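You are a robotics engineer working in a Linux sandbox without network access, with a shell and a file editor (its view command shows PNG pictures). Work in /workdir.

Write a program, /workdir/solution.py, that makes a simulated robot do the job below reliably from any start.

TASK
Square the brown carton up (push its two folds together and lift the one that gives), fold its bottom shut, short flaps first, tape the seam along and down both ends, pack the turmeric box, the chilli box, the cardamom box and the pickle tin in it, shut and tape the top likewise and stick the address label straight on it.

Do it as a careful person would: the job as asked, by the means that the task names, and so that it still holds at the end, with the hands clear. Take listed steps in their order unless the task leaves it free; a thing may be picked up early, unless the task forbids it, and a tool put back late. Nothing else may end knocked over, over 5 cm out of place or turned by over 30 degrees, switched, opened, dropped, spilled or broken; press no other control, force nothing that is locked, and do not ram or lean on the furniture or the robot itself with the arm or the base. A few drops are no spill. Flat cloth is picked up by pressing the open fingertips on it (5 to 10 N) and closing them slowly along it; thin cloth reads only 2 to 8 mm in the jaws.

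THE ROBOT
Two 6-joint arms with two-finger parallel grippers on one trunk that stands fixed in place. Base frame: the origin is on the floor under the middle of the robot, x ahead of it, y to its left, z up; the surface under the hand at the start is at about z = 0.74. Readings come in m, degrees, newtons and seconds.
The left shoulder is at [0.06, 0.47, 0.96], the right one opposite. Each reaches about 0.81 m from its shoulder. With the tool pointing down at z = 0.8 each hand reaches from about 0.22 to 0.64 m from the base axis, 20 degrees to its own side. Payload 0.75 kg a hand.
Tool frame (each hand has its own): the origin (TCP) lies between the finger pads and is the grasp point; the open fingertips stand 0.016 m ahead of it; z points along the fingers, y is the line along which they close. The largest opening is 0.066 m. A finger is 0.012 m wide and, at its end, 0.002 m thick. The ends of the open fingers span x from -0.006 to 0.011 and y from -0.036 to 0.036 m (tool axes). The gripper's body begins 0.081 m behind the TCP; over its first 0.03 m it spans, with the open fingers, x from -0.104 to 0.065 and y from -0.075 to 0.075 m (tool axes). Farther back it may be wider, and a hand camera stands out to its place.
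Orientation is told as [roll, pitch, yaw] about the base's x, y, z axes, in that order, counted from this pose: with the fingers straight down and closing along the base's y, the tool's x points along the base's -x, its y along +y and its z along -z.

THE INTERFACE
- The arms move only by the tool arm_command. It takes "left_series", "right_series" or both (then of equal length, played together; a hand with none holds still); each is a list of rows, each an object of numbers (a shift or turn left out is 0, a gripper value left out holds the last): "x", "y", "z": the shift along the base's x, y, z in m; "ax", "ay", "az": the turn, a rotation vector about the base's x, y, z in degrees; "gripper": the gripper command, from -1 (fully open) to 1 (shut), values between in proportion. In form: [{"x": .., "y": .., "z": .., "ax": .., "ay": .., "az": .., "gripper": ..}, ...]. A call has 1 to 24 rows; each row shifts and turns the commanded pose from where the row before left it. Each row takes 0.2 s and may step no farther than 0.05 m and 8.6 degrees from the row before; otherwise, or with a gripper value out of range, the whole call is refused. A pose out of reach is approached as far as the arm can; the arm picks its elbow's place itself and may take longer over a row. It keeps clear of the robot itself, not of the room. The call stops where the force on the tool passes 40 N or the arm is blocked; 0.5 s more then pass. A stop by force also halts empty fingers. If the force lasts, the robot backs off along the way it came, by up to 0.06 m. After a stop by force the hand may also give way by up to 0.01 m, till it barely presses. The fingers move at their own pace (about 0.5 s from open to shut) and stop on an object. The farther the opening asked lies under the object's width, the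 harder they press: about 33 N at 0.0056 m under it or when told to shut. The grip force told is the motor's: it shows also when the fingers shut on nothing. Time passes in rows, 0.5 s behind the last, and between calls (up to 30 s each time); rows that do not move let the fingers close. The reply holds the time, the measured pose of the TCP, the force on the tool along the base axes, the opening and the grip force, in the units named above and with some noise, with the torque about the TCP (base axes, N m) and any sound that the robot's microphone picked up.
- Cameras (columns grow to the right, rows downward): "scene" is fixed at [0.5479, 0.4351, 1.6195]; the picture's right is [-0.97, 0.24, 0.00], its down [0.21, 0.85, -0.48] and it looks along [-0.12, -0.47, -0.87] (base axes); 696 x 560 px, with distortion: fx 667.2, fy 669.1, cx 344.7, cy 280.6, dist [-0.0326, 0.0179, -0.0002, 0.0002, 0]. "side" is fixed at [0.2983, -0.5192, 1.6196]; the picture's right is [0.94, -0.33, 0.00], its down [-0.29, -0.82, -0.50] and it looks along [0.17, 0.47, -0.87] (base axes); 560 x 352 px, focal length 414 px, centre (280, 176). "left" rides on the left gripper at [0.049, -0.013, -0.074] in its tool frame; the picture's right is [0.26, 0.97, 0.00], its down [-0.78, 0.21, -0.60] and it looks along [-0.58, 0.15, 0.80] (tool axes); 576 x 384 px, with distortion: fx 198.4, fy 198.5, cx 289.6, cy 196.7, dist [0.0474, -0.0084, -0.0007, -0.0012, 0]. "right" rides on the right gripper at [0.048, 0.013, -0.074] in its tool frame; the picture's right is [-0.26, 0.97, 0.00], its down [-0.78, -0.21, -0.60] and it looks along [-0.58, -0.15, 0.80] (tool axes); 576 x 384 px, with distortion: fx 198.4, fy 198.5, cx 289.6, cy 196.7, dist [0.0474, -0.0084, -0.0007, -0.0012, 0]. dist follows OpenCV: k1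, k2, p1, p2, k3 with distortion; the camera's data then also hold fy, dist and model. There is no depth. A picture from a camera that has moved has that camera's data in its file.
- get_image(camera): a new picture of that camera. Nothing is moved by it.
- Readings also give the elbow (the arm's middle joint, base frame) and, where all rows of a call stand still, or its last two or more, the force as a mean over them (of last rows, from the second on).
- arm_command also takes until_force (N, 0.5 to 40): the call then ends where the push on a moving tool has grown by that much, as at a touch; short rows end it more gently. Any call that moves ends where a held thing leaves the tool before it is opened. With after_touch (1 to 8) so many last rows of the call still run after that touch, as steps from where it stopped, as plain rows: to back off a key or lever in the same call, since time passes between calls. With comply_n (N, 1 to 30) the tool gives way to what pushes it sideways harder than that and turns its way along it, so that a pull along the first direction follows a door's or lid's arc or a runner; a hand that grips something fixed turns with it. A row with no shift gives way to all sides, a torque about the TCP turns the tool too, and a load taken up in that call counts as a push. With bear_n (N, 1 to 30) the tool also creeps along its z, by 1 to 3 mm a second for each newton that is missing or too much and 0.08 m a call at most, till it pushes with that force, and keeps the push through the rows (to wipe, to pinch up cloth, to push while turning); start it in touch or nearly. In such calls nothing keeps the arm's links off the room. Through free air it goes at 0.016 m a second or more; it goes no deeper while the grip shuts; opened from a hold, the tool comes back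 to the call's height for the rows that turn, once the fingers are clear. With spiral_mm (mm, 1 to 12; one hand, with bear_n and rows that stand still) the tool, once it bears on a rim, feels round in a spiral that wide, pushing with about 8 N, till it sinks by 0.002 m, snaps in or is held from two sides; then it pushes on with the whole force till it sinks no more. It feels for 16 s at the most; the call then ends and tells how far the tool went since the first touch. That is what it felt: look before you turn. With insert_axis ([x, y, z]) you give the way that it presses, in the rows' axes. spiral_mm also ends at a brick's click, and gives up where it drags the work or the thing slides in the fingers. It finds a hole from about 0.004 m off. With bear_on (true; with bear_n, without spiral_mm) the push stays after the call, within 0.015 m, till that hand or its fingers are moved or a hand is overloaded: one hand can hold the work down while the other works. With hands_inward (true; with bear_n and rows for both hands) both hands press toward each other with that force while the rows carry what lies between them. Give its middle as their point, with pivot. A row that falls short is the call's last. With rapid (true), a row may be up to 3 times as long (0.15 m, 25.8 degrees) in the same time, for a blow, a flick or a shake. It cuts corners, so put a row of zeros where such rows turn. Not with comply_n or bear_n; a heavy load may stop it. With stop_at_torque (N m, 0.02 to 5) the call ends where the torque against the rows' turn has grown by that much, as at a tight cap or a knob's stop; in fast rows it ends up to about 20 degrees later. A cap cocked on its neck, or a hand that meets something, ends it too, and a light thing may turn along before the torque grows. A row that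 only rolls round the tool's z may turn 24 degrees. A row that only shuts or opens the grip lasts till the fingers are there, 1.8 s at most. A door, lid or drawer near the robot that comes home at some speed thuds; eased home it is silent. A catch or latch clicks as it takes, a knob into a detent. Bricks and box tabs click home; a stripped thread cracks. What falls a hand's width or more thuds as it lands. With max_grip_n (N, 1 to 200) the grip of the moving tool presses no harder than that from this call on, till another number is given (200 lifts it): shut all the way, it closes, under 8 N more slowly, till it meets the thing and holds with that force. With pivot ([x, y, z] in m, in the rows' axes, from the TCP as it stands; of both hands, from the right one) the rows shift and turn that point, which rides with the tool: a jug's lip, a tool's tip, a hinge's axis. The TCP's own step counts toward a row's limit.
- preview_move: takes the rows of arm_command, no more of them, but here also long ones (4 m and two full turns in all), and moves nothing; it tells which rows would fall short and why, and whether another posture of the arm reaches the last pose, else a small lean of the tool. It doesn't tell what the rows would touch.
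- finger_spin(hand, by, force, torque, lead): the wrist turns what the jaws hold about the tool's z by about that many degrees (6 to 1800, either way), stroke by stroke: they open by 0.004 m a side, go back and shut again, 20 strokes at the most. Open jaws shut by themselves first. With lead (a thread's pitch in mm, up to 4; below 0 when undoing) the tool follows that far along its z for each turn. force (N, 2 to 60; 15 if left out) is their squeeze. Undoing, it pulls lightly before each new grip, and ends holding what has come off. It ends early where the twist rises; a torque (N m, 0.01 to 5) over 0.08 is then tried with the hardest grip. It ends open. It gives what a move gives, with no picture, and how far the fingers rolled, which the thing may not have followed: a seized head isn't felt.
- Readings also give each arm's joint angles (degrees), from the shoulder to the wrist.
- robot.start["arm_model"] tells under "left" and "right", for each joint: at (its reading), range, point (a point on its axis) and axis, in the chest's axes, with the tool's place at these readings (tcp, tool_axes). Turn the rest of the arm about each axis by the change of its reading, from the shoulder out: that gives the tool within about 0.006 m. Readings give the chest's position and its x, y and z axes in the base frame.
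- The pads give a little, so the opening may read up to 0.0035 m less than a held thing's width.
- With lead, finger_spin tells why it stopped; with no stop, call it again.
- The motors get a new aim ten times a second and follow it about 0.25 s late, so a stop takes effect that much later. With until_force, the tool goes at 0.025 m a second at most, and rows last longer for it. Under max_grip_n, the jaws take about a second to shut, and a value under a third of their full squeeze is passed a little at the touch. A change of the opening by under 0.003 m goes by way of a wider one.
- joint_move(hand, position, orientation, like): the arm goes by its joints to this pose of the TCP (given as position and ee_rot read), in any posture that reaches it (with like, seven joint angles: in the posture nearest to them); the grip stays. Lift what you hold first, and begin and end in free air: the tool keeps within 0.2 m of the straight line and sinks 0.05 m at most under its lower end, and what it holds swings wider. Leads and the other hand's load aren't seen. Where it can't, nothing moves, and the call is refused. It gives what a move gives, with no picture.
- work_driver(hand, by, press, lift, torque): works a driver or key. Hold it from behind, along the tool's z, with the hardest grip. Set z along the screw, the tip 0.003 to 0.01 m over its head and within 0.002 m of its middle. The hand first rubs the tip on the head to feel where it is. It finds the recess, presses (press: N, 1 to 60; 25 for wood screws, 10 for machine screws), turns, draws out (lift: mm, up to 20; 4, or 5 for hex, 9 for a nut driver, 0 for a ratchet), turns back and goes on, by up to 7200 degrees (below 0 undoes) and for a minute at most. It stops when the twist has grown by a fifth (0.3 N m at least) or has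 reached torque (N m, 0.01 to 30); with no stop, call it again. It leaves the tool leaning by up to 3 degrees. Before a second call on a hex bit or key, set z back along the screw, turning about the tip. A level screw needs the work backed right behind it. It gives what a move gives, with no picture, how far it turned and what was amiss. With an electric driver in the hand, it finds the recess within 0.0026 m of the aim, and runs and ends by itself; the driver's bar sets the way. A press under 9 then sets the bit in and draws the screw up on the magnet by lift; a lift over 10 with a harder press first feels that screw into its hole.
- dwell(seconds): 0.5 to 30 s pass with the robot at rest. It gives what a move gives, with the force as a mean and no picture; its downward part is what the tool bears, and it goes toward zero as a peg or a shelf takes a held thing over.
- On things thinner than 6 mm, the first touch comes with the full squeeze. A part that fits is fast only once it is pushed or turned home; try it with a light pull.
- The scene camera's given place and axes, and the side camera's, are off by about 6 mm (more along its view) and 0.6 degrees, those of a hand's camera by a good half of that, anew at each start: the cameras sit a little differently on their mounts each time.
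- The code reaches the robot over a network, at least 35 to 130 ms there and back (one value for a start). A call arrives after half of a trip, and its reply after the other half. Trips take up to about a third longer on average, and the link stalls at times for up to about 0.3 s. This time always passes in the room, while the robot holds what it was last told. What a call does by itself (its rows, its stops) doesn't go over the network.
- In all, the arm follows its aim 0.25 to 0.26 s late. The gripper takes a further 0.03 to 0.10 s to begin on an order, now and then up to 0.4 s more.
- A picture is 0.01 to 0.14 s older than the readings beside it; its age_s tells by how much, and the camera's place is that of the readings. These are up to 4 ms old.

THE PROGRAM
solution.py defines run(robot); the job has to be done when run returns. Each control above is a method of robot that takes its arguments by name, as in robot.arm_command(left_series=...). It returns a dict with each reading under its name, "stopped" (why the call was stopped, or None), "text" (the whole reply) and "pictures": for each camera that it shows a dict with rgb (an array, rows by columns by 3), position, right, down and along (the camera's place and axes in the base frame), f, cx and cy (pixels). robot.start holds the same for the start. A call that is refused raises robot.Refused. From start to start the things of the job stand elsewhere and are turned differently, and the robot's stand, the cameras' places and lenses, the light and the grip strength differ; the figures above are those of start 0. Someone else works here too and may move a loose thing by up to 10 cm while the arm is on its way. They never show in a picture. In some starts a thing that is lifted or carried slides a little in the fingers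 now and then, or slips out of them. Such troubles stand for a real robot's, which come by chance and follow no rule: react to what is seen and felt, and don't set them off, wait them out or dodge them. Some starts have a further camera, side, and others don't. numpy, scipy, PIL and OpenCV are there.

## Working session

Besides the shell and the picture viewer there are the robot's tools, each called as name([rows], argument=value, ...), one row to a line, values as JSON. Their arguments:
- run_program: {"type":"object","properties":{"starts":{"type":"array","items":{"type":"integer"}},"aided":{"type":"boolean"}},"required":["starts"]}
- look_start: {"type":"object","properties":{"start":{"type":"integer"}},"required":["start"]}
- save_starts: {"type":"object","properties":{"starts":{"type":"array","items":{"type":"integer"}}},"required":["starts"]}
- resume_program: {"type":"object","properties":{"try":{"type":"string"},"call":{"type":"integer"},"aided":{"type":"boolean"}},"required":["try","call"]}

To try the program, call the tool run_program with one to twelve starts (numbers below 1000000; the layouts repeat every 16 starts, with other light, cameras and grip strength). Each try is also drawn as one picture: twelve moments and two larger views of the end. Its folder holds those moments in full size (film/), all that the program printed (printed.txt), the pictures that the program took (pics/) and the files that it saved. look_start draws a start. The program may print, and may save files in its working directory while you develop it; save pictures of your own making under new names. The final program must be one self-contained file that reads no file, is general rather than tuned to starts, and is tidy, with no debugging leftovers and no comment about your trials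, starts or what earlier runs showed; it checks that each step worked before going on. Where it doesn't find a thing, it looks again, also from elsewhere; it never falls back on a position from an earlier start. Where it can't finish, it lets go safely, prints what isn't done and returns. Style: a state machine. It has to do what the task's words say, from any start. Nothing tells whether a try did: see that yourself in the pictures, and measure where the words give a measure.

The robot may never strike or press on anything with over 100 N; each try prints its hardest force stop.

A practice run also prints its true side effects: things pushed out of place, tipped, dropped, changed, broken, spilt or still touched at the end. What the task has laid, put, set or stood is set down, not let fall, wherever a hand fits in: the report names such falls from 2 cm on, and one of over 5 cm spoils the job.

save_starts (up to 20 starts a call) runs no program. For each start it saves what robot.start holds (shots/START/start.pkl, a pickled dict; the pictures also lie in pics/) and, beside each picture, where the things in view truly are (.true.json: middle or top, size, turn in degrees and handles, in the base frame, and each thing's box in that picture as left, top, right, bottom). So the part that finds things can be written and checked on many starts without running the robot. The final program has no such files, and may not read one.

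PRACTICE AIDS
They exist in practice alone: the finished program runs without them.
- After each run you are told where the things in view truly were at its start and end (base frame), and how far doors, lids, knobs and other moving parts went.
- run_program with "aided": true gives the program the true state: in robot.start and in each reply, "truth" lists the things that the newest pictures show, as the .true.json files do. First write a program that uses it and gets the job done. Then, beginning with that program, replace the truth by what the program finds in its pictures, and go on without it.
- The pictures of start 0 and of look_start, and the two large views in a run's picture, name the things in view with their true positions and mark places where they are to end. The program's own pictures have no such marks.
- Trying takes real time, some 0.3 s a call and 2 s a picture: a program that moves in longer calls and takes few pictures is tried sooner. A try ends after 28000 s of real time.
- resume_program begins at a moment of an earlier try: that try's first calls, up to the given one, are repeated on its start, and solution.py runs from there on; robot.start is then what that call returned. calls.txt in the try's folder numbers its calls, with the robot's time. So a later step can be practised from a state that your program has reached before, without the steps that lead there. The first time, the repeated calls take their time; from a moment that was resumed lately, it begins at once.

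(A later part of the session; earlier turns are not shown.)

```bash
cd /workdir; sed -n 423,700p src/60_job.py
```

```text
class TapeWork(Bench):
    """Taking the tape gun, drawing it along the seam and putting it back."""
    PUSH, HARDER = 6.5, 8.5  # of the roller on the card: at first, and where the tape has not taken
    # Postures with its nose down; held any flatter, its weight turns it in the jaws.
    HANGING = vec(10, 6, 91, -88, 105, 97), vec(0, -15, 112, -78, -30, 78)
    # Its lean and skew on the left end, where the hand comes near the robot's platform; the flattest first.
    SLANTS = (92, 0), (86, 0), (86, 8), (80, 0), (80, 8), (76, 8), (72, 8), (66, 8), (54, 8)

    @staticmethod
    def wrist_for_gun(q):
        return q[4] > 0 and q[5] > 0

    def gun_grips(self, gun, droop=0.0):
        """Ways down to the gun's handle, and up again with its nose trailing on the table till it hangs."""
        first = gun.frame.at(gun.GRIP)
        last = vec(0.39, min(first[1], -0.55), first[2])
        for aside in range(0, 25, 4):
            yaw, path = gun.yaw + aside, []
            for a in range(0, 73, 12):
                nose = heading(yaw + (bearing(last - self.right.shoulder) + 73 - yaw) * (a / 72) ** 1.5)
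                tilt = a + 4 - droop * a / 72
                path.append(Goal(first + (last - first) * min(a / 48, 1) + UP * (0.197 * sin(a) - 0.02 * (1 - cos(a))),
                                 tool_axes(-nose * sin(tilt) - UP * cos(tilt), nose)))
            yield [Goal(first + UP * 0.07, path[0].axes, 0.05)] + path + [Goal(path[-1].place + UP * 0.06)]

    def seat_gun(self, gun, slip):
        self.jaws = gun.in_jaws(slip)
        self.right.hold(gun, gun.WEIGHT, [(*self.jaws.at(ball[:3]), ball[3]) for ball in gun.BALLS])

    def take_gun(self):
        body, arm, gun = self.body, self.right, self.things["gun"]
        if isinstance(gun, FallenGun):
            raise Trouble("the tape gun was not found")
        arm.point = NONE
        path = self.reach_one("gun", arm, partial(self.gun_grips, gun), fitting=self.wrist_for_gun)
        body.move(right=path[1], step=0.012)
        body.move(right=Goal(opening=0))
        if not 0.015 < arm.width < 0.03:
            raise Trouble("the tape gun is not in the jaws")
        self.gun_home = self.gun_home or replace(gun)
        self.seat_gun(self.things.pop("gun"), np.zeros(6))
        arm.weight = gun.WEIGHT / 2
        body.move(right=path[2:], step=0.02)
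        arm.weight = gun.WEIGHT
        for q in self.HANGING:
            body.swing(arm, q)

    def put_gun_back(self, droop=0.0):
        """Lay it down at its place; till the top is shut, no nearer than leaves the hand room for the flaps."""
        body, arm, place = self.body, self.right, replace(self.gun_home)
        if not self.carton.upright:
            place.y = min(place.y, -0.545)
        for q in self.HANGING[::-1] if arm.aim[4] < 0 else ():
            body.swing(arm, q)
        arm.point = NONE
        chosen = body.choose(arm, self.gun_grips(place, droop), "carton", self.wrist_for_gun)
        if not chosen:
            raise Trouble("the tape gun's place is out of reach")
        path, q = chosen
        body.swing(arm, plan_lines({arm: path}, {arm: q})[-1][arm][0])
        body.correct(arm)
        body.move(right=[goal.shifted(UP * 0.01) for goal in path[-2:0:-1]], step=0.015)
        arm.hold(None)
        self.things["gun"] = place
        body.move(right=path[1], step=0.004)
        body.move(right=Goal(opening=0.05))
        body.move(right=path[0], step=0.02)
        arm.point = FINGERTIP

    def tip_fallen_gun(self):
        """Push it from its edge onto its side plate."""
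        gun = self.things["gun"]

        def plan():
            hub = gun.frame.at(gun.BALLS[2, :3])
            for tilt in (0, 20):
                axes = leaning(heading(bearing(hub - self.right.shoulder)), tilt)
                yield [Goal(hub + gun.frame.axes[:, 2] * out + UP * up, axes, 0.002)
                       for out, up in ((0.06, 0.13), (0.06, 0.036), (-0.025, 0.036), (-0.025, 0.13))]
        self.body.move(right=self.reach_one("gun", self.right, plan)[1:], step=0.008)

    def pick_up_fallen_gun(self):
        """Take it by the handle's end, so that it swings nose down between the jaws, and lay it down at its place."""
        body, arm, gun, home = self.body, self.right, self.things["gun"], self.gun_home
        end, length, nose = vec(-0.03, 0, 0), 0.278, heading(home.yaw)
        high = vec(0.4, -0.55, home.table + length + 0.05)

        def lifting():
            for tilt, aside in product((0, 20, -20), (0, 12, -12)):
                first = gun.foot + gun.frame.axes @ end + UP * 0.023
                towards = heading(gun.yaw + gun.roll + aside)
                yield [Goal(first + UP * 0.09, leaning(towards, tilt), 0.05), Goal(first), Goal(first + UP * 0.1),
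                       Goal(high, leaning(towards, 0))]

        def laying(short):
            last = home.frame.at(end)
            return [Goal(last + nose * (length * (1 - cos(a)) - short * min(a / 30, 1)) + UP * (length * sin(a) + up),
                         leaning(nose, a * 0.55))
                    for a, up in [(74, 0.04)] + [(a, -0.003) for a in np.linspace(74, 0, 9)]] + [Goal(last + UP * 0.08)]
        arm.point = NONE
        path = self.reach_one("gun", arm, lifting, fitting=lambda q: q[4] > 0)
        body.move(right=path[1], step=0.012)
        body.move(right=Goal(opening=0))
        if not 0.015 < arm.width < 0.03:
            raise Trouble("the tape gun is not in the jaws")
        arm.hold(self.things.pop("gun"), gun.WEIGHT, (0, 0, 0.17, 0.06))
        body.move(right=path[2:], step=0.015)
        path = body.approach(arm, map(laying, (0, 0.04, 0.08, 0.12)), "gun", lambda q: q[4] > 0)
        body.move(right=path[1:-2], step=0.012)
        arm.hold(None)
        self.things["gun"] = FallenGun(*home.values, home.table)
        body.move(right=path[-2], step=0.006)
        body.move(right=Goal(opening=0.05))
        body.move(right=path[-1], step=0.02)
        arm.point = FINGERTIP

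    def see_gun_in_hand(self):
        """See how the gun sits in the jaws, and make its roller the hand's working point."""
        arm, hand = self.right, self.right.hand
        found = fit(lambda values: arm.held.solids(hand.carrying(Gun.in_jaws(values))), np.zeros(6),
                    (0.006, 0.001, 0.004, 1, 6, 1), self.eyes.look(*self.arms), (0.02, 0.015, 0.01, 0.005, 0.003))
        if found.support < 0.25 or arm.width < 0.015:
            raise Trouble("the tape gun does not sit in the jaws")
        self.seat_gun(arm.held, found.values)
        arm.point = self.jaws.at(Gun.ROLLER)

    def roller(self, along, up, lean, push_along=0.0, push_up=0.0, skew=0):
        """The gun with its roller in the seam's plane, flat to the card, and its handle leaning towards the left end."""
        c = self.carton
        nose = -UP * cos(lean) - c.along * sin(lean)
        axes = np.column_stack([nose, np.cross(-c.across, nose), -c.across])
        axes = about_z((c.corner - 90) * abs(sin(lean))) @ turn(c.along * skew) @ axes
        return Goal(c.at(along, 0, up), axes @ self.jaws.axes.T, None, c.along * push_along + UP * push_up)

    def roll_up(self, push):
        """Up the right end and over its edge.

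        Rolling wrenches the gun in the jaws unless it lies nearly flat. Where the table leaves no room for that, it dabs.
        """
        if self.carton.upright:
            steps = [(along, up, lean, force) for up, lean in ((-0.03, -64), (-0.019, -71), (-0.009, -77))
                     for along, force in ((-0.14, 0), (-0.136, push), (-0.14, 0))][:-1]
        else:
            steps = [(-0.136, -0.038, -84, push), (-0.136, -0.008, -84, push, 1)]
        steps = [(-0.16, *steps[0][1:3]), *steps, (-0.134, 0.01, -84, 4, 1), (-0.128, 0.03, -84)]
        return [self.roller(*step) for step in steps]

    def roll_down(self, push, first=0):
        """Over the left edge to a stand-off, onto that end, down it, and away over the blade; from its first-th step on."""
        def way(lean, skew):
            roller, skewed = self.roller, partial(self.roller, skew=skew)
            low = skewed(0.136, -0.013 - lean / 2500, lean, -push - 1.5, -1.5)
            return [roller(0.124, 0.018, 8, 2, -8), roller(0.14, 0.02, 14, 2), roller(0.162, 0.02, 25), roller(0.162, 0.002, 50),
                    skewed(0.149, -0.011, lean), skewed(0.136, -0.011, lean, -push, -1), low, low.pushing(NONE),
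                    roller(0.14, -0.038, 38), roller(0.16, -0.05, 14), roller(0.19, -0.055, 14), roller(0.195, 0.06, 20)]
        return self.right.first_possible([way(*slant)[first:] for slant in self.SLANTS], self.obstacles("carton"))

    def hold_beside_seam(self):
        """The left hand makes way for the gun and holds the carton down by its far flap, well inside its corner."""
        body, c = self.body, self.carton
        on = Goal(c.at(0.065, 0.063, 0.011))
        aside = self.left.first_possible(
            [Goal(c.at(0.08, 0, 0.03)), Goal(c.at(0.09, 0.067, 0.035), leaning(-heading(c.yaw + slant), 63), 0.01),
             on.shifted(UP * 0.009), on.pushing(-UP * 18), Goal(c.at(0.053, 0.063, 0))] for slant in range(46, 75, 2))
        body.move(left=aside[:2])
        body.correct(self.left)
        body.move(left=aside[2:4], step=0.01)

    def tape_right_end(self):
        body, push = self.body, self.PUSH
        self.reach_one("carton", self.right, lambda: [self.roll_up(push)])
        for _ in range(3):
            self.see_gun_in_hand()
            way, body.heard = self.roll_up(push), ""
            body.move(right=way[0], step=0.01)
            body.correct(self.right)
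            body.move(right=way[1:], step=0.005)
            if body.heard.endswith("rip"):
                return
            if not body.heard:
                push = self.HARDER
            body.move(right=self.right.by(-self.carton.along * 0.035))
        raise Trouble("the tape does not take on the right end")

    def land_roller(self, along):
        """Bring the roller down on the seam; gives how high it then rides over the rim."""
        self.body.move(right=self.roller(along, 0.03, 8), step=0.01)
        self.body.correct(self.right)
        self.body.move(right=[self.roller(along, 0.018, 8), self.roller(along + 0.003, 0.018, 8, 1, -9)], step=0.005)
        return self.right.now.place[2] - self.carton.rim

    def tape_seam(self, push):
        body, c, arm, roller = self.body, self.carton, self.right, self.roller
        body.move(right=[roller(-0.12, 0.034, 8), roller(-0.106, 0.032, 8)])
        self.see_gun_in_hand()
        top = self.land_roller(-0.106)
        if top < 0.006:
            raise Trouble("the roller slid off the edge")
        body.move(right=[roller(along, top, 7, 1, -4.5 - push) for along in (-0.1, -0.015)], step=0.008)
        self.see_gun_in_hand()
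        if abs((arm.now.place - c.foot) @ c.across) > 0.006:
            body.move(right=[arm.by(NONE), arm.by(UP * 0.012)], step=0.006)
            self.land_roller(-0.018)
        self.hold_beside_seam()
        body.move(right=[roller(along, top, 7, 1, -4.5 - push) for along in (-0.005, 0.1)], step=0.008)

    def tape_left_end(self, push):
        """Roll down it and cut; tells whether the tape has snapped before the cut."""
        body, left = self.body, self.left
        body.move(right=self.roll_down(push)[:4], step=0.006)
        self.see_gun_in_hand()
        way = self.roll_down(push, 3)
        body.move(right=way[:2], step=0.006)
        body.correct(self.right)
        body.move(left.goal.pushing(left.push + self.carton.along * 3), way[2], step=0.004)
        snapped = "snap" in body.heard
        body.move(right=way[3], step=0.005)
        body.move(right=way[4:], step=0.012)
        return snapped

    def draw_tape(self, push):
        """Lay one strip up the right end, along the seam and down the left end; tells whether it snapped on the way."""
        self.tape_right_end()
        self.body.heard = ""
        self.tape_seam(push)
        snapped = self.tape_left_end(push)
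        self.carton.flaps[:] = 90
        self.body.move(left=[self.left.by(NONE), self.left.by(UP * 0.02), self.left.back(0.1)])
        self.body.rest(self.left)
        return snapped

    def look_at_ends(self):
        c = self.carton
        for arm in self.arms:
            self.body.approach(arm, [[Goal(c.at(-arm.sign * 0.155, 0, 0.05 if c.flaps.max() > 20 else 0.125),
                                           leaning(arm.sign * c.along, tilt), WIDE)] for tilt in (28, 35, 42, 50)])
        views = self.eyes.look(*self.arms)
        self.see("carton", views=views)
        return views

    @staticmethod
    def tape_tint(views, start, end, outwards):
        """How far the tint of a face stands out from the card beside it, at places along a line; NaN where hidden."""
        line = np.linspace(start, end, 5 + int(norm(end - start) / 0.016))
        points = line[:, None] + np.outer((-0.045, -0.01, 0.01, 0.045), unit(np.cross(end - start, outwards)))
        return np.fmax.reduce([view.tint_step(points, outwards) for view in views])

    def tape_gaps(self):
        """Look at both ends and the seam; gives the places that show bare card where the tape belongs."""
        views, c = self.look_at_ends(), self.carton
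        top, end, left = c.STEP + c.BOARD / 2, (c.LENGTH + c.BOARD) / 2, heading(c.yaw + c.corner)
        places = {"the right end": (c.at(-end, 0, -0.028), c.at(-end, 0, -0.006), -left, 0.035),
                  "the left end": (c.at(end, 0, -0.028), c.at(end, 0, -0.006), left, 0.035),
                  "the seam": (c.at(-0.11, 0, top), c.at(0.11, 0, top), UP, 0.2)}
        gaps = []
        for name, (*line, least) in places.items():
            tint = self.tape_tint(views, *line)
            if np.sum(tint < np.fmax.reduce(tint / 3, initial=least)) > 1:
                gaps.append(name)
        c.flaps[:] = 90
        if gaps:
            self.recognise("carton", views)
        return gaps

    def taped_side(self):
        """Where the tape's ends show the shut bottom to be: 0 below, 90 ahead, 180 above and -90 behind."""
        views, c = self.look_at_ends(), self.carton

        def tint(side):
            spoke, left = heading(c.yaw + c.corner - 90) * sin(side) - UP * cos(side), heading(c.yaw + c.corner)
            middles = {sign: c.foot + UP * 0.092 + c.along * sign * (c.LENGTH + c.BOARD) / 2 for sign in (1, -1)}
            lines = [(middle + spoke * 0.06, middle + spoke * 0.08, sign * left) for sign, middle in middles.items()]
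            return sum(np.sort(np.nan_to_num(self.tape_tint(views, *line)))[-2] for line in lines)
        return max((0, 90, 180, -90), key=lambda side: max(tint(side), 0.1))


# ---------------------------------------------------------------- the label
```

```bash
cd /workdir; cat src/70_states.py; sed -n 226,408p src/20_arms.py
```

```text
# ---------------------------------------------------------------- the states

class Job(GoodsWork, CartonWork, TapeWork, LabelWork):
    """The state machine: each state does one step, checks it and gives the next state."""
    STEPS = ("square the carton", "shut and tape the bottom", "pack the goods", "shut and tape the top",
             "stick the label on straight")

    def __init__(self, robot):
        super().__init__(robot)
        self.done = 0  # of the steps
        self.bendings = 0  # of the carton past square
        self.grip = self.gun_home = self.jaws = None
        self.tape_push, self.snapped = self.PUSH, False
        self.stuck = set()  # goods for which no other place was found

    def find_things(self):
        self.survey()
        return self.make_room

    def make_room(self):
        if self.draw_near():
            return self.make_room
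        site, in_the_way = self.squaring_site()
        movable = [good for good in in_the_way if good.name not in self.stuck]
        if movable:
            if not self.park(movable, self.goods_keep_out(site)):
                self.stuck.update(good.name for good in movable)
        elif site is not self.carton:
            self.body.rest(self.left)
            self.drag("carton", self.right, site.foot - self.carton.foot)
        else:
            return self.square_up
        return self.make_room

    def square_up(self):
        corner = self.carton.corner
        if corner < 9:
            self.open_flat()
        else:
            self.reach_both(lambda arm: [[self.at_folds(self.carton.corner, 0.018, gap)[arm is self.right]
                                          for gap in (0.03, 0)]])
        self.bendings += 1
        self.bend_square(40 if corner < 9 else corner)
        return self.judge_opening

    def judge_opening(self):
        c = self.carton
        if c.corner < 9:
            self.things["carton"] = Flat(c.x, c.y, c.yaw, c.table)
            return self.make_room
        return self.stand if c.corner > max(73 - 8 * self.bendings, 40) else self.square_up

    def stand(self):
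        self.stand_up(self.work_place)
        return self.place_carton

    def place_carton(self):
        c, place = self.carton, self.work_place
        self.done = max(self.done, 1)
        square = c.upright or c.flaps[1] > 80 or abs(c.corner - 90.5) < 3
        if square and norm(c.foot - place.foot) < 0.016 and abs(c.yaw - place.yaw) < 5:
            return self.shut
        self.shift_carton(place)
        return self.place_carton

    def shut(self):
        long_flaps = self.carton.flaps[2:]
        if long_flaps.max() < 20:
            self.fold_short_flaps()
        if long_flaps.min() < 45:
            self.fold_long_flaps()
        else:
            self.press_long_flaps()
        self.hold_long_flaps()
        return self.tape

    def tape(self):
        self.take_gun()
        self.see_gun_in_hand()
        droop = np.degrees(np.arcsin(self.jaws.axes[2, 0]))
        if abs(droop) > 16:
            print("The tape gun has turned in the jaws.")
            self.put_gun_back(droop)
            return self.tape
        self.snapped = self.draw_tape(self.tape_push)
        self.put_gun_back()
        return self.check_tape

    def fetch_gun(self):
        if self.things["gun"].roll % 180:
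            self.tip_fallen_gun()
        else:
            self.pick_up_fallen_gun()
        return self.recover

    def check_tape(self):
        self.bring_back(self.work_place)
        gaps = self.tape_gaps()
        if gaps or self.snapped:
            print("No tape on %s." % " and ".join(gaps) if gaps else "The tape is not in one piece.")
            self.tape_push = self.HARDER
            return self.place_carton
        self.done += 1
        return self.label if self.carton.upright else self.turn

    def turn(self):
        self.bring_back(self.work_place)
        self.turn_over()
        return self.check_turn

    def check_turn(self):
        c, side = self.carton, self.taped_side()
        c.upright, c.flaps = not side, np.full(4, 90.0 if side else 0.0)
        if side == 180:
            return self.turn
        if side:
            self.stand_up(self.packing_place, side // 90)
            return self.check_turn
        return self.pack

    def pack(self):
        """The two large boxes go to the left end, the other two goods to the middle."""
        for good in self.goods:
            if good.fallen and self.carton.patch()[1].distance(good.foot + UP * 0.02) < 0:
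                del self.things[good.name]
        goods, count = sorted(self.goods, key=lambda good: good.y), len(GOODS) - len(self.goods)
        if not goods:
            self.done = 3
            return self.place_carton
        if self.bring_back(self.packing_place):
            return self.pack
        due = [good for good in goods if good.size.max() > 0.08 and count < 2] or goods
        hold, along = (Hold(28, behind=0.015), 0.057) if count < 2 else (Hold(10), -0.012)
        turned = next(filter(None, (self.packing_grip(good, hold) for good in due)), None)
        if turned:
            self.body.rest(self.left)
            if self.lift_good(self.right, turned, hold):
                self.put_inside(along, (-1) ** count)
        elif not self.hand_over(due, hold) and not self.draw_near():
            keep_out = np.array([(self.carton.x - 0.03, 0.03, self.table.height, 0.05)]), due[0].boxes()
            if not self.park([good for good in goods if good is not due[0] and self.in_the_way(good, keep_out, 0.028)],
                             keep_out):
                raise Trouble("the %s cannot be taken" % due[0].name)
        return self.pack

    def label(self):
        if not self.left.held:
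            self.bring_back(self.work_place)
            self.take_label()
        askew = self.stick_label(self.grip)
        if askew is not None and askew < 8:
            self.done = 5
        self.body.rest(self.right)
        return None

    def let_go(self, keep=()):
        """Put down what the hands hold, and take them clear."""
        body = self.body
        body.take(body.robot.dwell(seconds=0.5))
        for arm in self.arms if self.right.held else self.arms[::-1]:
            held = arm.held
            x, y, _ = arm.hand.place
            if isinstance(held, Good) and arm.width < 0.012:
                self.things[held.name] = replace(held, x=x, y=y, fallen=True)
            elif isinstance(held, FallenGun) or isinstance(held, Gun) and arm.width < 0.012:
                self.things["gun"] = FallenGun(x, y, 0, held.table)
            elif isinstance(held, Gun):
                away = unit((arm.now.place - self.carton.foot) * vec(1, 1, 0)) * 0.03
                body.rest(self.left)
                body.retreat(arm, [arm.by(away), arm.by(away + UP * 0.1)], [arm.by(UP * 0.1)])
                self.put_gun_back()
            elif isinstance(held, Good):
                body.retreat(arm, [arm.by(UP * 0.2)], [arm.by(UP * 0.1)])
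                self.put_down(arm, held)
            if held not in keep:
                arm.hold(None)
                arm.point = FINGERTIP
                body.move_one(arm, Goal(arm.goal.place, None, min(arm.width + 0.02, WIDE)), may_stop=True)
            if np.abs(arm.aim - body.REST).max() > 10:
                body.retreat(arm, [arm.back(0.07)], [arm.back(0.03)])
        body.rest(*self.arms)

    def recover(self):
        """Come clear, see how things stand, and go on from there."""
        self.let_go(keep=("label",))
        if not self.things:
            return self.find_things
        lost, c = self.look_round(), self.carton
        if "carton" in lost:
            raise Trouble("the carton was not found")
        gun, home = self.things["gun"], self.gun_home
        if isinstance(gun, FallenGun) and "gun" not in lost:
            if gun.roll or norm(gun.foot - home.foot) > 0.03 or abs(wrap(gun.yaw - home.yaw)) > 12:
                return self.fetch_gun
            self.things["gun"] = Gun(gun.x, gun.y, wrap(gun.yaw), gun.table)
        if isinstance(c, Flat):
            return self.judge_opening
        if self.done == 2:
            return self.pack if len(self.goods) < len(GOODS) else self.check_turn
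        if self.done == 4:
            return self.label
        return self.check_tape if c.taped else self.place_carton


def run(robot):
    job, visits = Job(robot), Counter()
    state, mishaps = job.find_things, (Trouble, robot.Refused, LookupError, ValueError)
    while state:
        visits[state, job.done] += 1
        if visits[state, job.done] > (20 if state in (job.make_room, job.pack) else 10):
            break
        try:
            state = state()
        except mishaps as trouble:
            print("Trouble in %s: %s." % (state.__name__, trouble))
            state = job.recover
    if state:
        try:
            job.let_go()
        except mishaps as trouble:
            print("The hands are not clear: %s." % trouble)
    print("Not done: %s." % "; ".join(job.STEPS[job.done:]) if job.done < len(job.STEPS) else "The job is done.")
def plan_swing(arm, postures):
    """Joint angles, row by row, straight from each posture to the next."""
    rows = []
    for start, end in zip(postures, postures[1:]):
        poses = [arm.chain(q)[2:] for q in np.linspace(start, end, 9)]
        pace = max(max(norm(b[0] - a[0]) / 0.042, norm(rotvec(b[1] @ a[1].T)) / 7.5) for a, b in zip(poses, poses[1:]))
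        rows += list(np.linspace(start, end, int(max(8 * pace, np.abs(end - start).max() / 11)) + 2)[1:])
    return rows


class Body:
    """Both arms, moved through the robot's controls."""
    REST = vec(5, -35, 105, 0, 80, 0)

    def __init__(self, robot, obstacles):
        self.robot = robot
        self.obstacles = obstacles
        self.left, self.right = self.arms = Arm("left"), Arm("right")
        self.heard = ""
        self.take(robot.start)
        for arm in self.arms:
            self.start_afresh(arm)

    def take(self, reply):
        for arm in self.arms:
            arm.reading = np.delete(np.asarray(reply[arm.name + "_joint angles"], float), 2)
            arm.width = reply[arm.name + "_gripper_width"]
        self.time = reply["t"]
        self.heard += str(reply.get("heard") or "")

    @staticmethod
    def start_afresh(arm):
        arm.settle()
        arm.aim = arm.reading + arm.offset

    def play(self, rows, **options):
        """Send planned rows; tells whether they ran to their end."""
        for first in range(0, len(rows), 24):
            part, began = rows[first:first + 24], self.time
            series = {arm.name + "_series": [arm.row(*row[arm]) for row in part] for arm in part[0]}
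            reply = self.robot.arm_command(**series, **options)
            self.take(reply)
            if reply["stopped"] or self.time - began < 0.2 * len(part):
                for arm in part[0]:
                    self.start_afresh(arm)
                return False
        return True

    def move(self, left=None, right=None, step=0.035, may_stop=False, **options):
        """Go along straight lines through a goal, or a list of goals, for either hand."""
        paths = {arm: [path] if isinstance(path, Goal) else path
                 for arm, path in zip(self.arms, (left, right)) if path is not None}
        rows = plan_lines(paths, {arm: arm.aim for arm in paths}, step)
        if rows is None:
            raise Trouble("a move leads out of reach")
        ended = self.play(rows, **options)
        if not ended and not may_stop:
            raise Trouble("a move was stopped")
        return ended

    def move_one(self, arm, path, **options):
        return self.move(**{arm.name: path}, **options)

    def retreat(self, arm, *paths):
        """Follow the first of these paths that is in reach, as far as it goes."""
        self.move_one(arm, arm.first_possible([*paths, [arm.by(NONE)]]), step=0.015, may_stop=True)

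    def correct(self, *arms):
        """In free air, take out what the hands have come to rest beside their goals."""
        for _ in range(2):
            off = [arm for arm in arms if norm(arm.now.place - arm.goal.place) > 0.0025]
            for arm in arms:
                arm.settle()
            if not off:
                return
            goals = {arm.name: arm.goal for arm in off}
            for arm in off:
                self.start_afresh(arm)
            self.move(**goals)

    def room(self, arm, q, opening):
        """How near the arm in this posture comes to things or to the other arm."""
        other = self.right if arm is self.left else self.left
        mine, theirs = arm.balls(q, opening), other.balls(other.aim, other.width)
        gaps = np.linalg.norm(mine[:, None, :3] - theirs[:, :3], axis=2) - mine[:, 3:] - theirs[:, 3]
        return min(clearance(mine, self.obstacles()), float(gaps.min()) - 0.015)

    def free_way(self, arm, end, opening):
        """Joint angles, row by row, of the shortest way to a posture that keeps clear, if need be back and up first."""
        def ways_out(q):
            place, axes = arm.pose(q)[:2]
            inwards, back = unit((arm.shoulder - place) * vec(1, 1, 0)), -axes[:, 2] * 0.06

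            def moved(shift):
                near = (arm.follow(q, Goal(place + shift + inwards * nearer, axes)) for nearer in (0, 0.05, 0.1))
                return next((p for p in near if p is not None), q + vec(0, -110 * shift[2], 0, 0, 0, 0))
            return [[q], [q, moved(back)]] + [way for up in (0.06, 0.13, 0.22) for way in
                                              ([q, moved(UP * up)], [q, moved(back), moved(back + UP * up)])]

        @lru_cache(maxsize=None)
        def spare_between(*postures):
            """The room beyond what is wanted, which is the more the farther the hand is from both ends."""
            spare = 1.0
            for q in plan_swing(arm, np.array(postures)):
                room = self.room(arm, q, opening) / (2 if abs(q[4]) < 14 else 1)
                wanted = min(0.04, *(there + norm(arm.pose(q).place - place) / 6 for place, there in ends))
                spare = min(spare, room - wanted if room > least else -1)
            return spare
        ends = [(arm.pose(q).place, self.room(arm, q, opening)) for q in (arm.aim, end)]
        least, best = min(0.01, *(there for _, there in ends)) - 0.005, (-1, None)
        ways = [out + middle + home[::-1] for out, middle, home in product(ways_out(arm.aim), ([], [self.REST]), ways_out(end))]
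        for way in sorted(ways, key=lambda postures: np.linalg.norm(np.diff(postures, axis=0), axis=1).sum()):
            spare = min(spare_between(tuple(a), tuple(b)) for a, b in zip(way, way[1:]))
            if spare > best[0] + 0.002:
                best = spare, way
            if spare > -0.005:
                break
        if best[1] is None:
            raise Trouble("no free way for the %s arm" % arm.name)
        return plan_swing(arm, best[1])

    def swing(self, arm, end, opening=None):
        """Go through free air to a posture."""
        way = self.free_way(arm, end, max(arm.width, opening or 0))
        bent = np.array([abs(q[4] - arm.offset[4]) > 14 for q in way])
        for rows in np.split(way, np.flatnonzero(np.diff(bent)) + 1):
            if abs(rows[0][4] - arm.offset[4]) <= 14:
                self.by_joints(arm, rows[-1])
            elif not self.play([{arm: (q, opening)} for q in rows]):
                raise Trouble("the %s arm was stopped on its way" % arm.name)
        arm.settle()

    def swing_both(self, *ends):
        """Take both arms at once, in an upward bow, to postures high over the table and each on its own side."""
        count = max(len(plan_swing(arm, [arm.aim, end])) for arm, end in zip(self.arms, ends))
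        bow = vec(0, -min(count * 0.6, 12), 0, 0, 0, 0)
        rows = [{arm: (arm.aim + (end - arm.aim) * part + bow * sin(180 * part), None if arm.held else WIDE)
                 for arm, end in zip(self.arms, ends)} for part in np.linspace(0, 1, int(count * 1.2) + 2)[1:]]
        if not self.play(rows + rows[-1:]):
            raise Trouble("an arm was stopped on its way")

    def by_joints(self, arm, q):
        """Go straight to a posture by the joints, as the wrist must where it is nearly stretched."""
        tcp, axes = arm.chain(q - arm.offset)[2:]
        told = Rotation.from_matrix(axes @ np.diag([-1.0, 1, -1])).as_euler("xyz", degrees=True)
        self.take(self.robot.joint_move(hand=arm.name, position=tcp.tolist(), orientation=told.tolist(),
                                        like=np.insert(q - arm.offset, 2, 0).tolist()))
        arm.aim, arm.told = q, (tcp, axes)

    def choose(self, arm, paths, touching, fitting=np.any):
        """The first path, with its starting posture, that keeps the wrist bent and meets nothing but `touching`.

        Failing that, the one that comes nearest to it; None if none can be followed.
        """
        best, boxes = None, self.obstacles(touching, "table")
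        for path in paths:
            for q in sorted(filter(fitting, arm.postures(path[0])), key=lambda p: np.abs(p - arm.aim).sum()):
                postures = [row[arm][0] for row in plan_lines({arm: path}, {arm: q}) or ()]
                room = min((clearance(arm.balls(p, path[0].opening or arm.width), boxes) for p in postures), default=-1)
                if room > -0.016:
                    lack = max(18 - min(abs(p[4]) for p in postures), 0) + max(0.004 - room, 0) * 3000
                    if not lack:
                        return path, q
                    if best is None or lack < best[0] - 1:
                        best = lack, path, q
        return best and best[1:]

    def approach(self, arm, paths, touching="carton", fitting=np.any):
        """Go through free air to the start of the best of these paths, and give that path."""
        chosen = self.choose(arm, paths, touching, fitting)
        if not chosen:
            raise Trouble("the %s arm has no way to the %s" % (arm.name, touching))
        path, q = chosen
        self.swing(arm, q, path[0].opening)
        self.correct(arm)
        return path

    def rest(self, *arms):
        for arm in arms:
            if np.abs(arm.aim - self.REST).max() > 10:
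                self.swing(arm, self.REST)
```

```bash
cd /workdir; sed -n 177,302p src/30_things.py; sed -n 1,150p src/60_job.py
```

```text
class Gun(Thing):
    """The tape gun, from its handle. Its axes run to the nose, to the roll's side, and along the roller."""
    YAWS, AREA, PERIOD = range(-45, 61, 15), ((0.3, 0.85), (-0.85, -0.25)), 360
    ROLLER, GRIP, WEIGHT = vec(0.2355, -0.0325, 0), vec(0.048, 0, -0.007), 4.0
    PARTS = (("red", (0.132, 0.0263, 0.025), (0.0373, 0.0373, 0.001), 24),
             ("red", (0.0076, 0, 0), (0.0647, 0.0098, 0.0147), 4),
             ("tape", (0.132, 0.0263, 0), (0.0528, 0.0528, 0.0248), 24),
             ("tape", ROLLER, (0.012, 0.012, 0.0248), 12))
    BALLS = np.array([(-0.05, 0, 0, 0.025), (0, 0, 0, 0.025), (0.132, 0.0275, 0, 0.056), (0.225, -0.025, 0, 0.028)])

    @property
    def frame(self):
        return Frame(self.foot + UP * 0.029, about_z(self.yaw))

    @classmethod
    def in_jaws(cls, values):
        """Its frame in tool axes, where it has slid and turned by these values since it was gripped."""
        axes = turn(values[3:]) @ np.diag([1.0, -1, -1])
        return Frame(values[:3] - axes @ cls.GRIP, axes)

    def solids(self, frame=None):
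        frame = frame or self.frame
        return [(kind, Box(frame.at(middle), frame.axes, vec(*half), sides)) for kind, middle, half, sides in self.PARTS]

    def boxes(self):
        nose = Box(self.frame.at((0.17, -0.012, 0)), self.frame.axes, vec(0.08, 0.033, 0.029))
        return [box for _, box in self.solids()[-3:-1]] + [nose]


@dataclass
class FallenGun(Gun):
    """The tape gun after it has slipped from the jaws."""
    roll: int = 0  # about its handle

    YAWS, AREA = range(0, 360, 15), ((0.2, 0.9), (-0.95, -0.2))
    LIES = {0: (0.029, 0), 180: (0.021, 4), -90: (0.032, 21), 90: (0.017, 7)}  # the handle's height and slope at each roll

    @property
    def frame(self):
        height, slope = self.LIES[self.roll]
        return Frame(self.foot + UP * height, about_z(self.yaw) @ about_y(-slope) @ turn(AHEAD * self.roll))

    def forms(self):
        return [replace(self, roll=roll) for roll in self.LIES]

    def patch(self):
        kind, handle = self.solids()[-3]
        return kind, handle._replace(axes=about_z(self.yaw))

    def solids(self, frame=None):
        """Its hub counts only where it faces up."""
        return super().solids(frame)[bool(self.roll):]


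GOODS = {"turmeric box": ("yellow", (0.09, 0.05, 0.034)), "chilli box": ("red", (0.09, 0.05, 0.034)),
         "cardamom box": ("green", (0.075, 0.045, 0.03)), "pickle tin": ("tin", (0.056, 0.056, 0.042))}

# How a good is gripped: tilted along it, tilted across it, rolled about the fingers, and how far behind its middle.
Hold = namedtuple("Hold", "tilt aside roll behind", defaults=(0, 0, 0.0))


@dataclass
class Good(Thing):
    """A thing to be packed; the jaws take it across its second size."""
    name: str
    lie: tuple = (0, 1, 2)  # which of its sizes run along it, across it and up
    fallen: bool = False  # from the jaws

    YAWS, ROUNDING = range(0, 180, 15), 0.00045
    LIES = (0, 1, 2), (0, 2, 1), (1, 2, 0)

    @property
    def size(self):
        return np.take(GOODS[self.name][1], self.lie)

    @property
    def round(self):
        return self.size[0] == self.size[1]

    @property
    def grip_height(self):
        return max(0.025, self.size[2] - 0.025)

    def forms(self):
        return [replace(self, lie=lie) for lie in self.LIES] if self.fallen else [self]

    def surroundings(self):
        reach = 0.3 if self.fallen else 0.17
        return [(middle - reach, middle + reach) for middle in (self.x, self.y)]

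    def solids(self):
        kind, size = GOODS[self.name]
        axes = about_z(0 if self.round else self.yaw) @ np.eye(3)[list(self.lie)]
        return [(kind, Box(self.foot + UP * self.size[2] / 2, axes, vec(*size) / 2 - self.ROUNDING,
                           24 if kind == "tin" else 4))]

    def balls(self):
        middle = self.foot + UP * self.size[2] / 2
        reach = heading(self.yaw) * (self.size[0] - self.size[1] * 0.9) / 2
        return np.array([(*(middle + reach * k), self.size[1] * 0.55) for k in (-1, 0, 1)])

    def turns(self):
        """The same good under each yaw that it looks the same in."""
        return [replace(self, yaw=self.yaw + a) for a in range(0, 360, 30 if self.round else 180)]

    def grasp(self, hold, lift=0.0, opening=None):
        towards = heading(self.yaw)
        axes = turn(towards * hold.aside) @ leaning(towards, hold.tilt) @ about_z(hold.roll)
        tcp = self.foot + UP * (self.grip_height + lift) - towards * hold.behind
        return Goal(tcp + axes @ FINGERTIP, axes, opening)


class Feeder(Thing):
    """The label feeder, from the label's middle; `yaw` points away from the label's free end."""
    LABEL, HEIGHT = vec(0.115, 0.077, 0.0002), 0.0755
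    AREA = (0.4, 0.82), (-0.25, 0.55)

    def solids(self):
        return [("paper", Box(self.foot + UP * self.HEIGHT, about_z(self.yaw), self.LABEL / 2))]

    def boxes(self):
        axes = about_z(self.yaw)
        return [Box(self.foot + axes @ vec(ahead, 0, self.HEIGHT / 2), axes, vec(*size, self.HEIGHT) / 2)
                for ahead, size in ((0, self.LABEL[:2]), (0.026, (0.118, 0.12)))]


# ---------------------------------------------------------------- the goods

class GoodsWork(Bench):
    """Picking the goods up and putting them down."""
    HOLDS = [Hold(tilt, aside, roll) for tilt in (0, 20, 38, 48) for aside in (0, -12, 12, -22, 22)
             for roll in (0, 180) if tilt < 40 or not roll]

    @staticmethod
    def way_down(good, hold):
        """From where the hand's camera sees a good, over it, to the grip."""
        grip = good.grasp(hold)
        return [good.grasp(hold, 0.035, WIDE).shifted(-grip.axes[:, 2] * 0.035), good.grasp(hold, 0.035), grip]

    @staticmethod
    def wrist_down(q):
        return q[4] > 0

    def room_at(self, arm, good, hold):
        first, _, grip = self.way_down(good, hold)
        beyond = grip.shifted(unit(grip.place - arm.shoulder) * 0.005 - UP * 0.003)
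        if not any(map(self.wrist_down, arm.postures(beyond))):
            return -1
        return arm.room_along([first, grip], self.obstacles(good.name, "table"), fitting=self.wrist_down)

    def lift_good(self, arm, turned, hold):
        """Pick up a good, turned as given, where it is seen to lie; False if it no longer lies about there."""
        body, good = self.body, self.things[turned.name]
        good.become(turned)
        body.approach(arm, [self.way_down(good, hold)], good.name, self.wrist_down)
        if self.see(good.name, arm) > 0.012:
            return False
        _, above, grip = self.way_down(good, hold)
        body.move_one(arm, above, step=0.015)
        body.correct(arm)
        body.move_one(arm, grip, step=0.008)
        body.move_one(arm, Goal(opening=0))
        if abs(arm.width - good.size[1]) > 0.007:
            raise Trouble("the %s is not in the jaws" % good.name)
        hand, good.fallen = arm.hand, False
        arm.hold(self.things.pop(good.name), 1.2, np.c_[(good.balls()[:, :3] - hand.place) @ hand.axes, np.full(3, 0.022)])
        self.grip = hold
        body.move_one(arm, good.grasp(hold, 0.065), step=0.02)
        return True

    def put_down(self, arm, spot):
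        body = self.body
        body.approach(arm, [[spot.grasp(self.grip, 0.05), spot.grasp(self.grip)]], spot.name, self.wrist_down)
        body.move_one(arm, spot.grasp(self.grip, -0.002), step=0.012)
        arm.hold(None)
        self.things[spot.name] = spot
        body.move_one(arm, Goal(opening=WIDE))
        body.move_one(arm, spot.grasp(self.grip, 0.065), step=0.02)

    def free_spots(self, good):
        """Places on the table for a good, each with the room round it."""
        boxes, table = self.obstacles(good.name, "table"), self.table
        for x in np.arange(table.near + 0.05, 0.57, 0.02):
            for y in np.arange(table.left - 0.045, -0.06, -0.02):
                for yaw in [good.yaw] + [bearing(vec(x, y, 0) - arm.shoulder) for arm in self.arms]:
                    spot = replace(good, x=x, y=y, yaw=yaw)
                    room = clearance(spot.balls(), boxes)
                    if room > 0.016:
                        yield room, spot

    def grips(self, arm, good):
        """The ways to take a good, each with its room; best first."""
        found = [(min(self.room_at(arm, turned, hold), 0.015) - (hold.tilt + 3 * abs(hold.aside)) / 1e4, turned, hold)
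                 for turned in good.turns() for hold in self.HOLDS if not (good.round and hold.aside)]
        return sorted((grip for grip in found if grip[0] > -0.014), key=lambda grip: -grip[0])[:10]

    def relocate(self, good, spots):
        """Take a good to the first of the spots that a hand can take it to; False if there is none."""
        for arm, other in (self.arms, self.arms[::-1]):
            for _, turned, hold in self.grips(arm, good):
                ends = (end for spot in spots for end in sorted(spot.turns(), key=lambda s: abs(wrap(s.yaw - turned.yaw)))[:2])
                end = next((end for end in ends if self.room_at(arm, end, hold) > 0.008), None)
                if end:
                    self.body.rest(other)
                    if self.lift_good(arm, turned, hold):
                        self.put_down(arm, end)
                    return True
        return False

    @staticmethod
    def in_the_way(good, keep_out, margin):
        balls, boxes = keep_out
        return min(clearance(balls, good.boxes()), clearance(good.balls(), boxes)) < margin

    def park(self, goods, keep_out):
        """Put one of the goods where it is not in the way, or else nearer to the left hand."""
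        for good in sorted(goods, key=lambda g: -g.y):
            spots = [spot for _, spot in sorted(self.free_spots(good),
                                                key=lambda pair: norm(pair[1].foot - good.foot) / 8 - min(pair[0], 0.035))]
            for margin in (0.028, 0.018):
                if self.relocate(good, [spot for spot in spots if not self.in_the_way(spot, keep_out, margin)][:120]):
                    return True
            reach = min(norm(good.foot - self.left.shoulder) - 0.05, 0.66)
            if self.relocate(good, [spot for spot in spots if norm(spot.foot - self.left.shoulder) < reach][:120]):
                return True
        return False

    def draw_near(self):
        """Drag a good nearer that lies too far off for the left hand to grip; tells whether there was one."""
        for good in [good for good in self.goods if good.x > 0.55 and not self.grips(self.left, good)]:
            for (arm, other), way in product((self.arms, self.arms[::-1]), (180, 150, 210, 120)):
                shift = heading(way) * 0.05
                if (clearance(good.balls() + (*shift, 0), self.obstacles(good.name, "table")) > 0.01
                        and self.body.choose(arm, self.ways_to_drag(good.name, arm, shift), good.name)):
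                    self.body.rest(other)
                    self.drag(good.name, arm, shift)
                    return True
        return False

    def packing_grip(self, good, hold):
        """The good, turned as the right hand best takes it for packing; None where it cannot."""
        room, turned = max(((min(self.room_at(self.right, turned, hold), 0.02) - abs(wrap(turned.yaw - 65)) / 1e5, turned)
                            for turned in good.turns()), key=lambda grip: grip[0])
        return turned if room > 0.006 else None

    def hand_over(self, goods, hold):
        """Put one of the goods where the right hand can take it."""
        handy = vec(self.carton.x - 0.03, 0.03, self.table.height)
        for good in goods:
            spots = sorted(self.free_spots(good), key=lambda pair: norm(pair[1].foot - handy) - min(pair[0], 0.05))
            if self.relocate(good, [spot for _, spot in spots[:150] if self.room_at(self.right, spot, hold) > 0.014]):
                return True
        return False

    def put_inside(self, along, side):
        """Set the good in the right hand on the carton's floor, beside its near or far wall."""
        body, arm, c, good = self.body, self.right, self.carton, self.right.held

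        def inside(short, out, lift):
            axes = turn(-c.along * 24 * side) @ leaning(c.along, self.grip.tilt)
            return Goal(c.at(along - short, out * side, good.grip_height + 0.008 - c.DEPTH + lift) + axes @ FINGERTIP, axes)
        self.reach_one("carton", arm, lambda: [[inside(0.015, 0.029, up) for up in (0.2, 0)]], fitting=self.wrist_down)
        body.move(right=inside(0.015, 0.029, 0.13), step=0.025)
        body.correct(arm)
        body.move(right=[inside(0.015, 0.029, 0.055), inside(0.015, 0.038, 0.04), inside(0.015, 0.038, 0.01),
                         inside(0, 0.038, 0.006), inside(0, 0.038, 0)], step=0.01, may_stop=True)
        if arm.width < 0.02:
            raise Trouble("the %s has slipped out" % good.name)
        if arm.now.place[2] > inside(0, 0, c.DEPTH - good.size[2] - 0.016).place[2]:
            raise Trouble("the %s does not go down" % good.name)
        arm.hold(None)
        body.move(right=Goal(opening=min(good.size[1] + 0.012, WIDE)))
        body.move(right=[inside(0.008, 0.034, 0.04), inside(0.012, 0.034, 0.2)], step=0.02)


# ---------------------------------------------------------------- the carton
```

```bash
cd /workdir; cat src/50_bench.py; cat dev/J.py
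```

```text
# ---------------------------------------------------------------- the bench

class Bench:
    """The robot, what it knows of the things before it, and how it keeps that up to date."""
    # Pairs of postures, left and right, that look at the table with the joints turned far apart.
    TOUR = np.array([((70, -13, 142, -86, 29, -69), (34, -1, 122, 37, 33, 46)),
                     ((75, 13, 116, -65, 50, -76), (-41, -31, 162, 71, 49, 138)),
                     ((76, 22, 102, -65, 45, -83), (-64, 10, 143, 57, 89, 89)),
                     ((7, 19, 106, 63, 62, -137), (-49, 17, 126, 60, 91, 84)),
                     ((39, 47, 46, 2, 91, -32), (66, -1, 126, -51, 56, -7)),
                     ((61, 11, 99, -2, 32, 13), (65, -4, 123, -48, 44, -105)),
                     ((-4, 21, 115, 77, 71, 100), (30, 31, 65, -8, 91, -79)),
                     ((-6, 22, 96, 66, 86, 80), (-20, 24, 93, 45, 92, -85))], float)
    # Such pairs that pass over the standing carton.
    HIGH_TOUR = np.array([((40, 0, 80, 0, 112, 0), (-10, 0, 78, 0, 112, 0)),
                          ((20, 22, 55, 0, 108, -70), (32, 0, 78, 0, 114, 0)),
                          ((62, 24, 50, 0, 112, 60), (12, 22, 52, 0, 110, -75))], float)

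    def __init__(self, robot):
        self.body = Body(robot, self.obstacles)
        self.left, self.right = self.arms = self.body.arms
        self.eyes = Eyes(self.body)
        self.table = Table(TABLE, 0.2, 0.6)
        self.things = {}
        self.missed = None  # the thing that a close look did not show

    @property
    def carton(self):
        return self.things["carton"]

    @property
    def goods(self):
        """Those that lie on the table."""
        return [thing for name, thing in self.things.items() if name in GOODS]

    def obstacles(self, *but):
        """Boxes round the robot's platform, the table and the things on it."""
        boxes = [PLATFORM]
        if "table" not in but:
            boxes.append(Box(vec(0.8, 0, self.table.height - 0.1), np.eye(3), vec(0.6, 1.2, 0.1)))
        return boxes + [box for name, thing in self.things.items() if name not in but for box in thing.boxes()]

    def tour(self, stops):
        """Views from all round; the hands have to be high."""
        rest = Body.REST, Body.REST
        self.body.swing_both(*rest)
        views = self.eyes.look(*self.arms)
        for number, postures in enumerate(stops):
            self.body.swing_both(*postures)
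            views += self.eyes.look(*self.arms, fixed=number % 3 == 2)
        self.body.swing_both(*rest)
        return views + self.eyes.look()

    def survey(self):
        """Find all things and, by the flat carton and them, the true places of the hands and cameras."""
        eyes, views = self.eyes, self.tour(self.TOUR)
        eyes.balance(views, eyes.grid(((0.34, 0.6), (-0.7, 0.35)), TABLE))
        flat = eyes.guesses(Flat(0, 0, 0, TABLE), views, Flat.AREA)[0]
        things, _ = eyes.calibrate([flat], views, (0.06, 0.04, 0.02, 0.01, 0.005))
        nowhere = 0, 0, 0, things[0].table
        wanted = {"feeder": Feeder(*nowhere), "gun": Gun(*nowhere), **{name: Good(*nowhere, name) for name in GOODS}}
        missing = []
        for name, thing in wanted.items():
            thing, found = eyes.search(thing, views, thing.AREA, [box for other in things for box in other.boxes()])
            things.append(thing)
            missing += [] if found.sure else [name]
        things, _ = eyes.calibrate(things, views, (0.006, 0.004, 0.003))
        for arm in self.arms:
            self.body.start_afresh(arm)
        missing += [] if eyes.refine(things[0], views, (0.003,))[1].support > 0.8 else ["carton"]
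        if missing:
            raise Trouble("the %s was not found" % missing[-1])
        self.things = dict(zip(["carton", *wanted], things))
        self.table = eyes.find_table(things, views)

    def search(self, thing, views):
        """Search the views for a thing. A good may lie behind the carton, but in it only if it has fallen."""
        screens, others = [], []
        if isinstance(thing, Good):
            screens = self.carton.boxes()
            others = self.obstacles(thing.name, "table", "carton") + ([] if thing.fallen else [self.carton.patch()[1]])
        for view in views:
            view.screens = screens
        return self.eyes.search(thing, views, thing.surroundings(), others)

    def update(self, name, views):
        """Find a thing anew in the views; gives how far it has moved, or None if they do not show it."""
        thing = self.things[name]
        seen, found = self.search(thing, views)
        return thing.become(seen) if found.sure else None

    def recognise(self, name, views):
        """Find a thing anew in the views, in whatever form it now has; tells whether they show it."""
        seen, found = max((self.search(form, views) for form in self.things[name].forms()),
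                          key=lambda pair: pair[1].merit * pair[1].support)
        if found.sure:
            self.things[name] = seen
        return found.sure

    def see(self, name, *arms, views=None):
        """Look for a thing from these hands and the fixed cameras; gives how far it has moved.

        One that does not show from here even after a look round has found it is taken to lie as found.
        """
        moved = self.update(name, views or self.eyes.look(*(arms or self.arms)))
        if name == self.missed:
            self.missed = None
        elif moved is None:
            self.missed = name
            raise Trouble("the %s is not in sight" % name)
        return moved or 0.0

    def look_round(self):
        """Find all things anew; gives the names of those that do not show."""
        views = self.tour(self.HIGH_TOUR)
        lost = [name for name in self.things if not self.recognise(name, views)]
        if self.missed in lost:
            self.missed = None
        return lost

    def reach(self, name, plans, **options):
        """Take hands to the start of the best path that their plans offer for a thing, following it if it has moved."""
        for _ in range(3):
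            paths = {arm: self.body.approach(arm, plan(), name, **options) for arm, plan in plans.items()}
            moved = self.see(name, *(() if name == "carton" else plans))
            if moved < 0.0015:
                return paths
            if moved < 0.015:
                return {arm: self.body.approach(arm, plan(), name, **options) for arm, plan in plans.items()}
        raise Trouble("the %s does not stay in place" % name)

    def reach_one(self, name, arm, plan, **options):
        return self.reach(name, {arm: plan}, **options)[arm]

    def reach_both(self, plan):
        """As `reach`, for both hands at the carton; gives pairs of goals."""
        return list(zip(*self.reach("carton", {arm: partial(plan, arm) for arm in self.arms}).values()))

    def move_both(self, pairs, **options):
        self.body.move(*map(list, zip(*pairs)), **options)

    def ways_to_drag(self, name, arm, shift):
        """Ways to press the fingertips on the flat carton or a good, and to slide it over the table."""
        thing = self.things[name]
        place, tilts, opening, press = ((thing.at(0.03, 0, 0.014), (0, 15, 28), WIDE, 12) if name == "carton" else
                                        (thing.foot + vec(-0.01, 0, thing.size[2] + 0.004), range(30, 62, 3), 0.015, 9))
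        for tilt in tilts:
            on = Goal(place, leaning(heading(bearing(place - arm.shoulder)), tilt), opening)
            sliding = on.pushing((unit(shift) / 3 - UP) * press)
            yield [on.shifted(UP * 0.05), on, on.pushing(-UP * press), sliding, sliding.shifted(shift),
                   on.shifted(shift), on.shifted(shift + UP * 0.06)]

    def drag(self, name, arm, shift):
        thing = self.things[name]
        self.body.move_one(arm, self.reach_one(name, arm, partial(self.ways_to_drag, name, arm, shift))[1:], step=0.008)
        thing.x, thing.y, _ = thing.foot + shift
        self.see(name)


exec(open('/workdir/dev/V.py').read())
def job_of(s):
    class R: start=start_of(s); Refused=Exception
    global JOB
    JOB=j=Job(Rec(R)); j.things,j.table,off=_U(open('/workdir/dev/layouts.pkl','rb')).load()[s%16]
    for a,o in zip(j.arms,off): a.offset=o; a.aim=Body.REST
    return j
def ck(run,c=None):
    global JOB
    fs=sorted(glob.glob(f'/workdir/runs/{run}/ck_*.pkl'),key=lambda f:int(f.split('ck_')[1][:-4])); f=fs[-1] if c is None else f'/workdir/runs/{run}/ck_{c}.pkl'
    JOB=j=_U(open(f,'rb')).load()[1]; return j
def views_of(run,j,a,b):
    o=[]
    for s in shots(run):
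        if a<=s['call']<=b:
            for arm in j.arms: arm.reading=np.delete(np.asarray(s['read'][arm.name+'_joint angles'],float),2); arm.width=s['read'][arm.name+'_gripper_width']
            v=View(j.eyes.cameras[s['camera']],s['pic']); v.call=s['call']; v.truth={t['name']:t for t in s['truth'] or []}; o.append(v)
    return o
def logline(run,pat): return [l for l in open(f'/workdir/runs/{run}/log.txt') if pat in l]
def ck_after(run,c):
    cs=sorted(int(f.split('ck_')[1][:-4]) for f in glob.glob(f'/workdir/runs/{run}/ck_*.pkl')); return ck(run,next((k for k in cs if k>=c),cs[-1]))
def faces(run,c,px=1000):
    """rectified right end | top | left end from the views up to call c"""
    j=ck_after(run,c); V=views_of(run,j,c-len(j.eyes.cameras)+1,c); C=j.carton; e=(C.LENGTH+C.BOARD)/2; T=np.arange(-.07,.07,1/px); o=[]
    for P,n in (([(-e,u) for u in np.arange(-.09,.004,1/px)],-C.along),([(a,.006) for a in np.arange(-e,e,1/px)],UP),([(e,u) for u in np.arange(.004,-.09,-1/px)],C.along)):
        G=np.array([C.at(a,0,u) for a,u in P])[None]+T[:,None,None]*C.across
        v=max(V,key=lambda v:unit(v.place-G.mean((0,1)))@n*v.holds(v.project(G)).mean()); im=v.colours(v.project(G)); o+=[im*150/np.median(im[...,0]),np.full((len(T),3,3),255.)]
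    return np.hstack(o)
```

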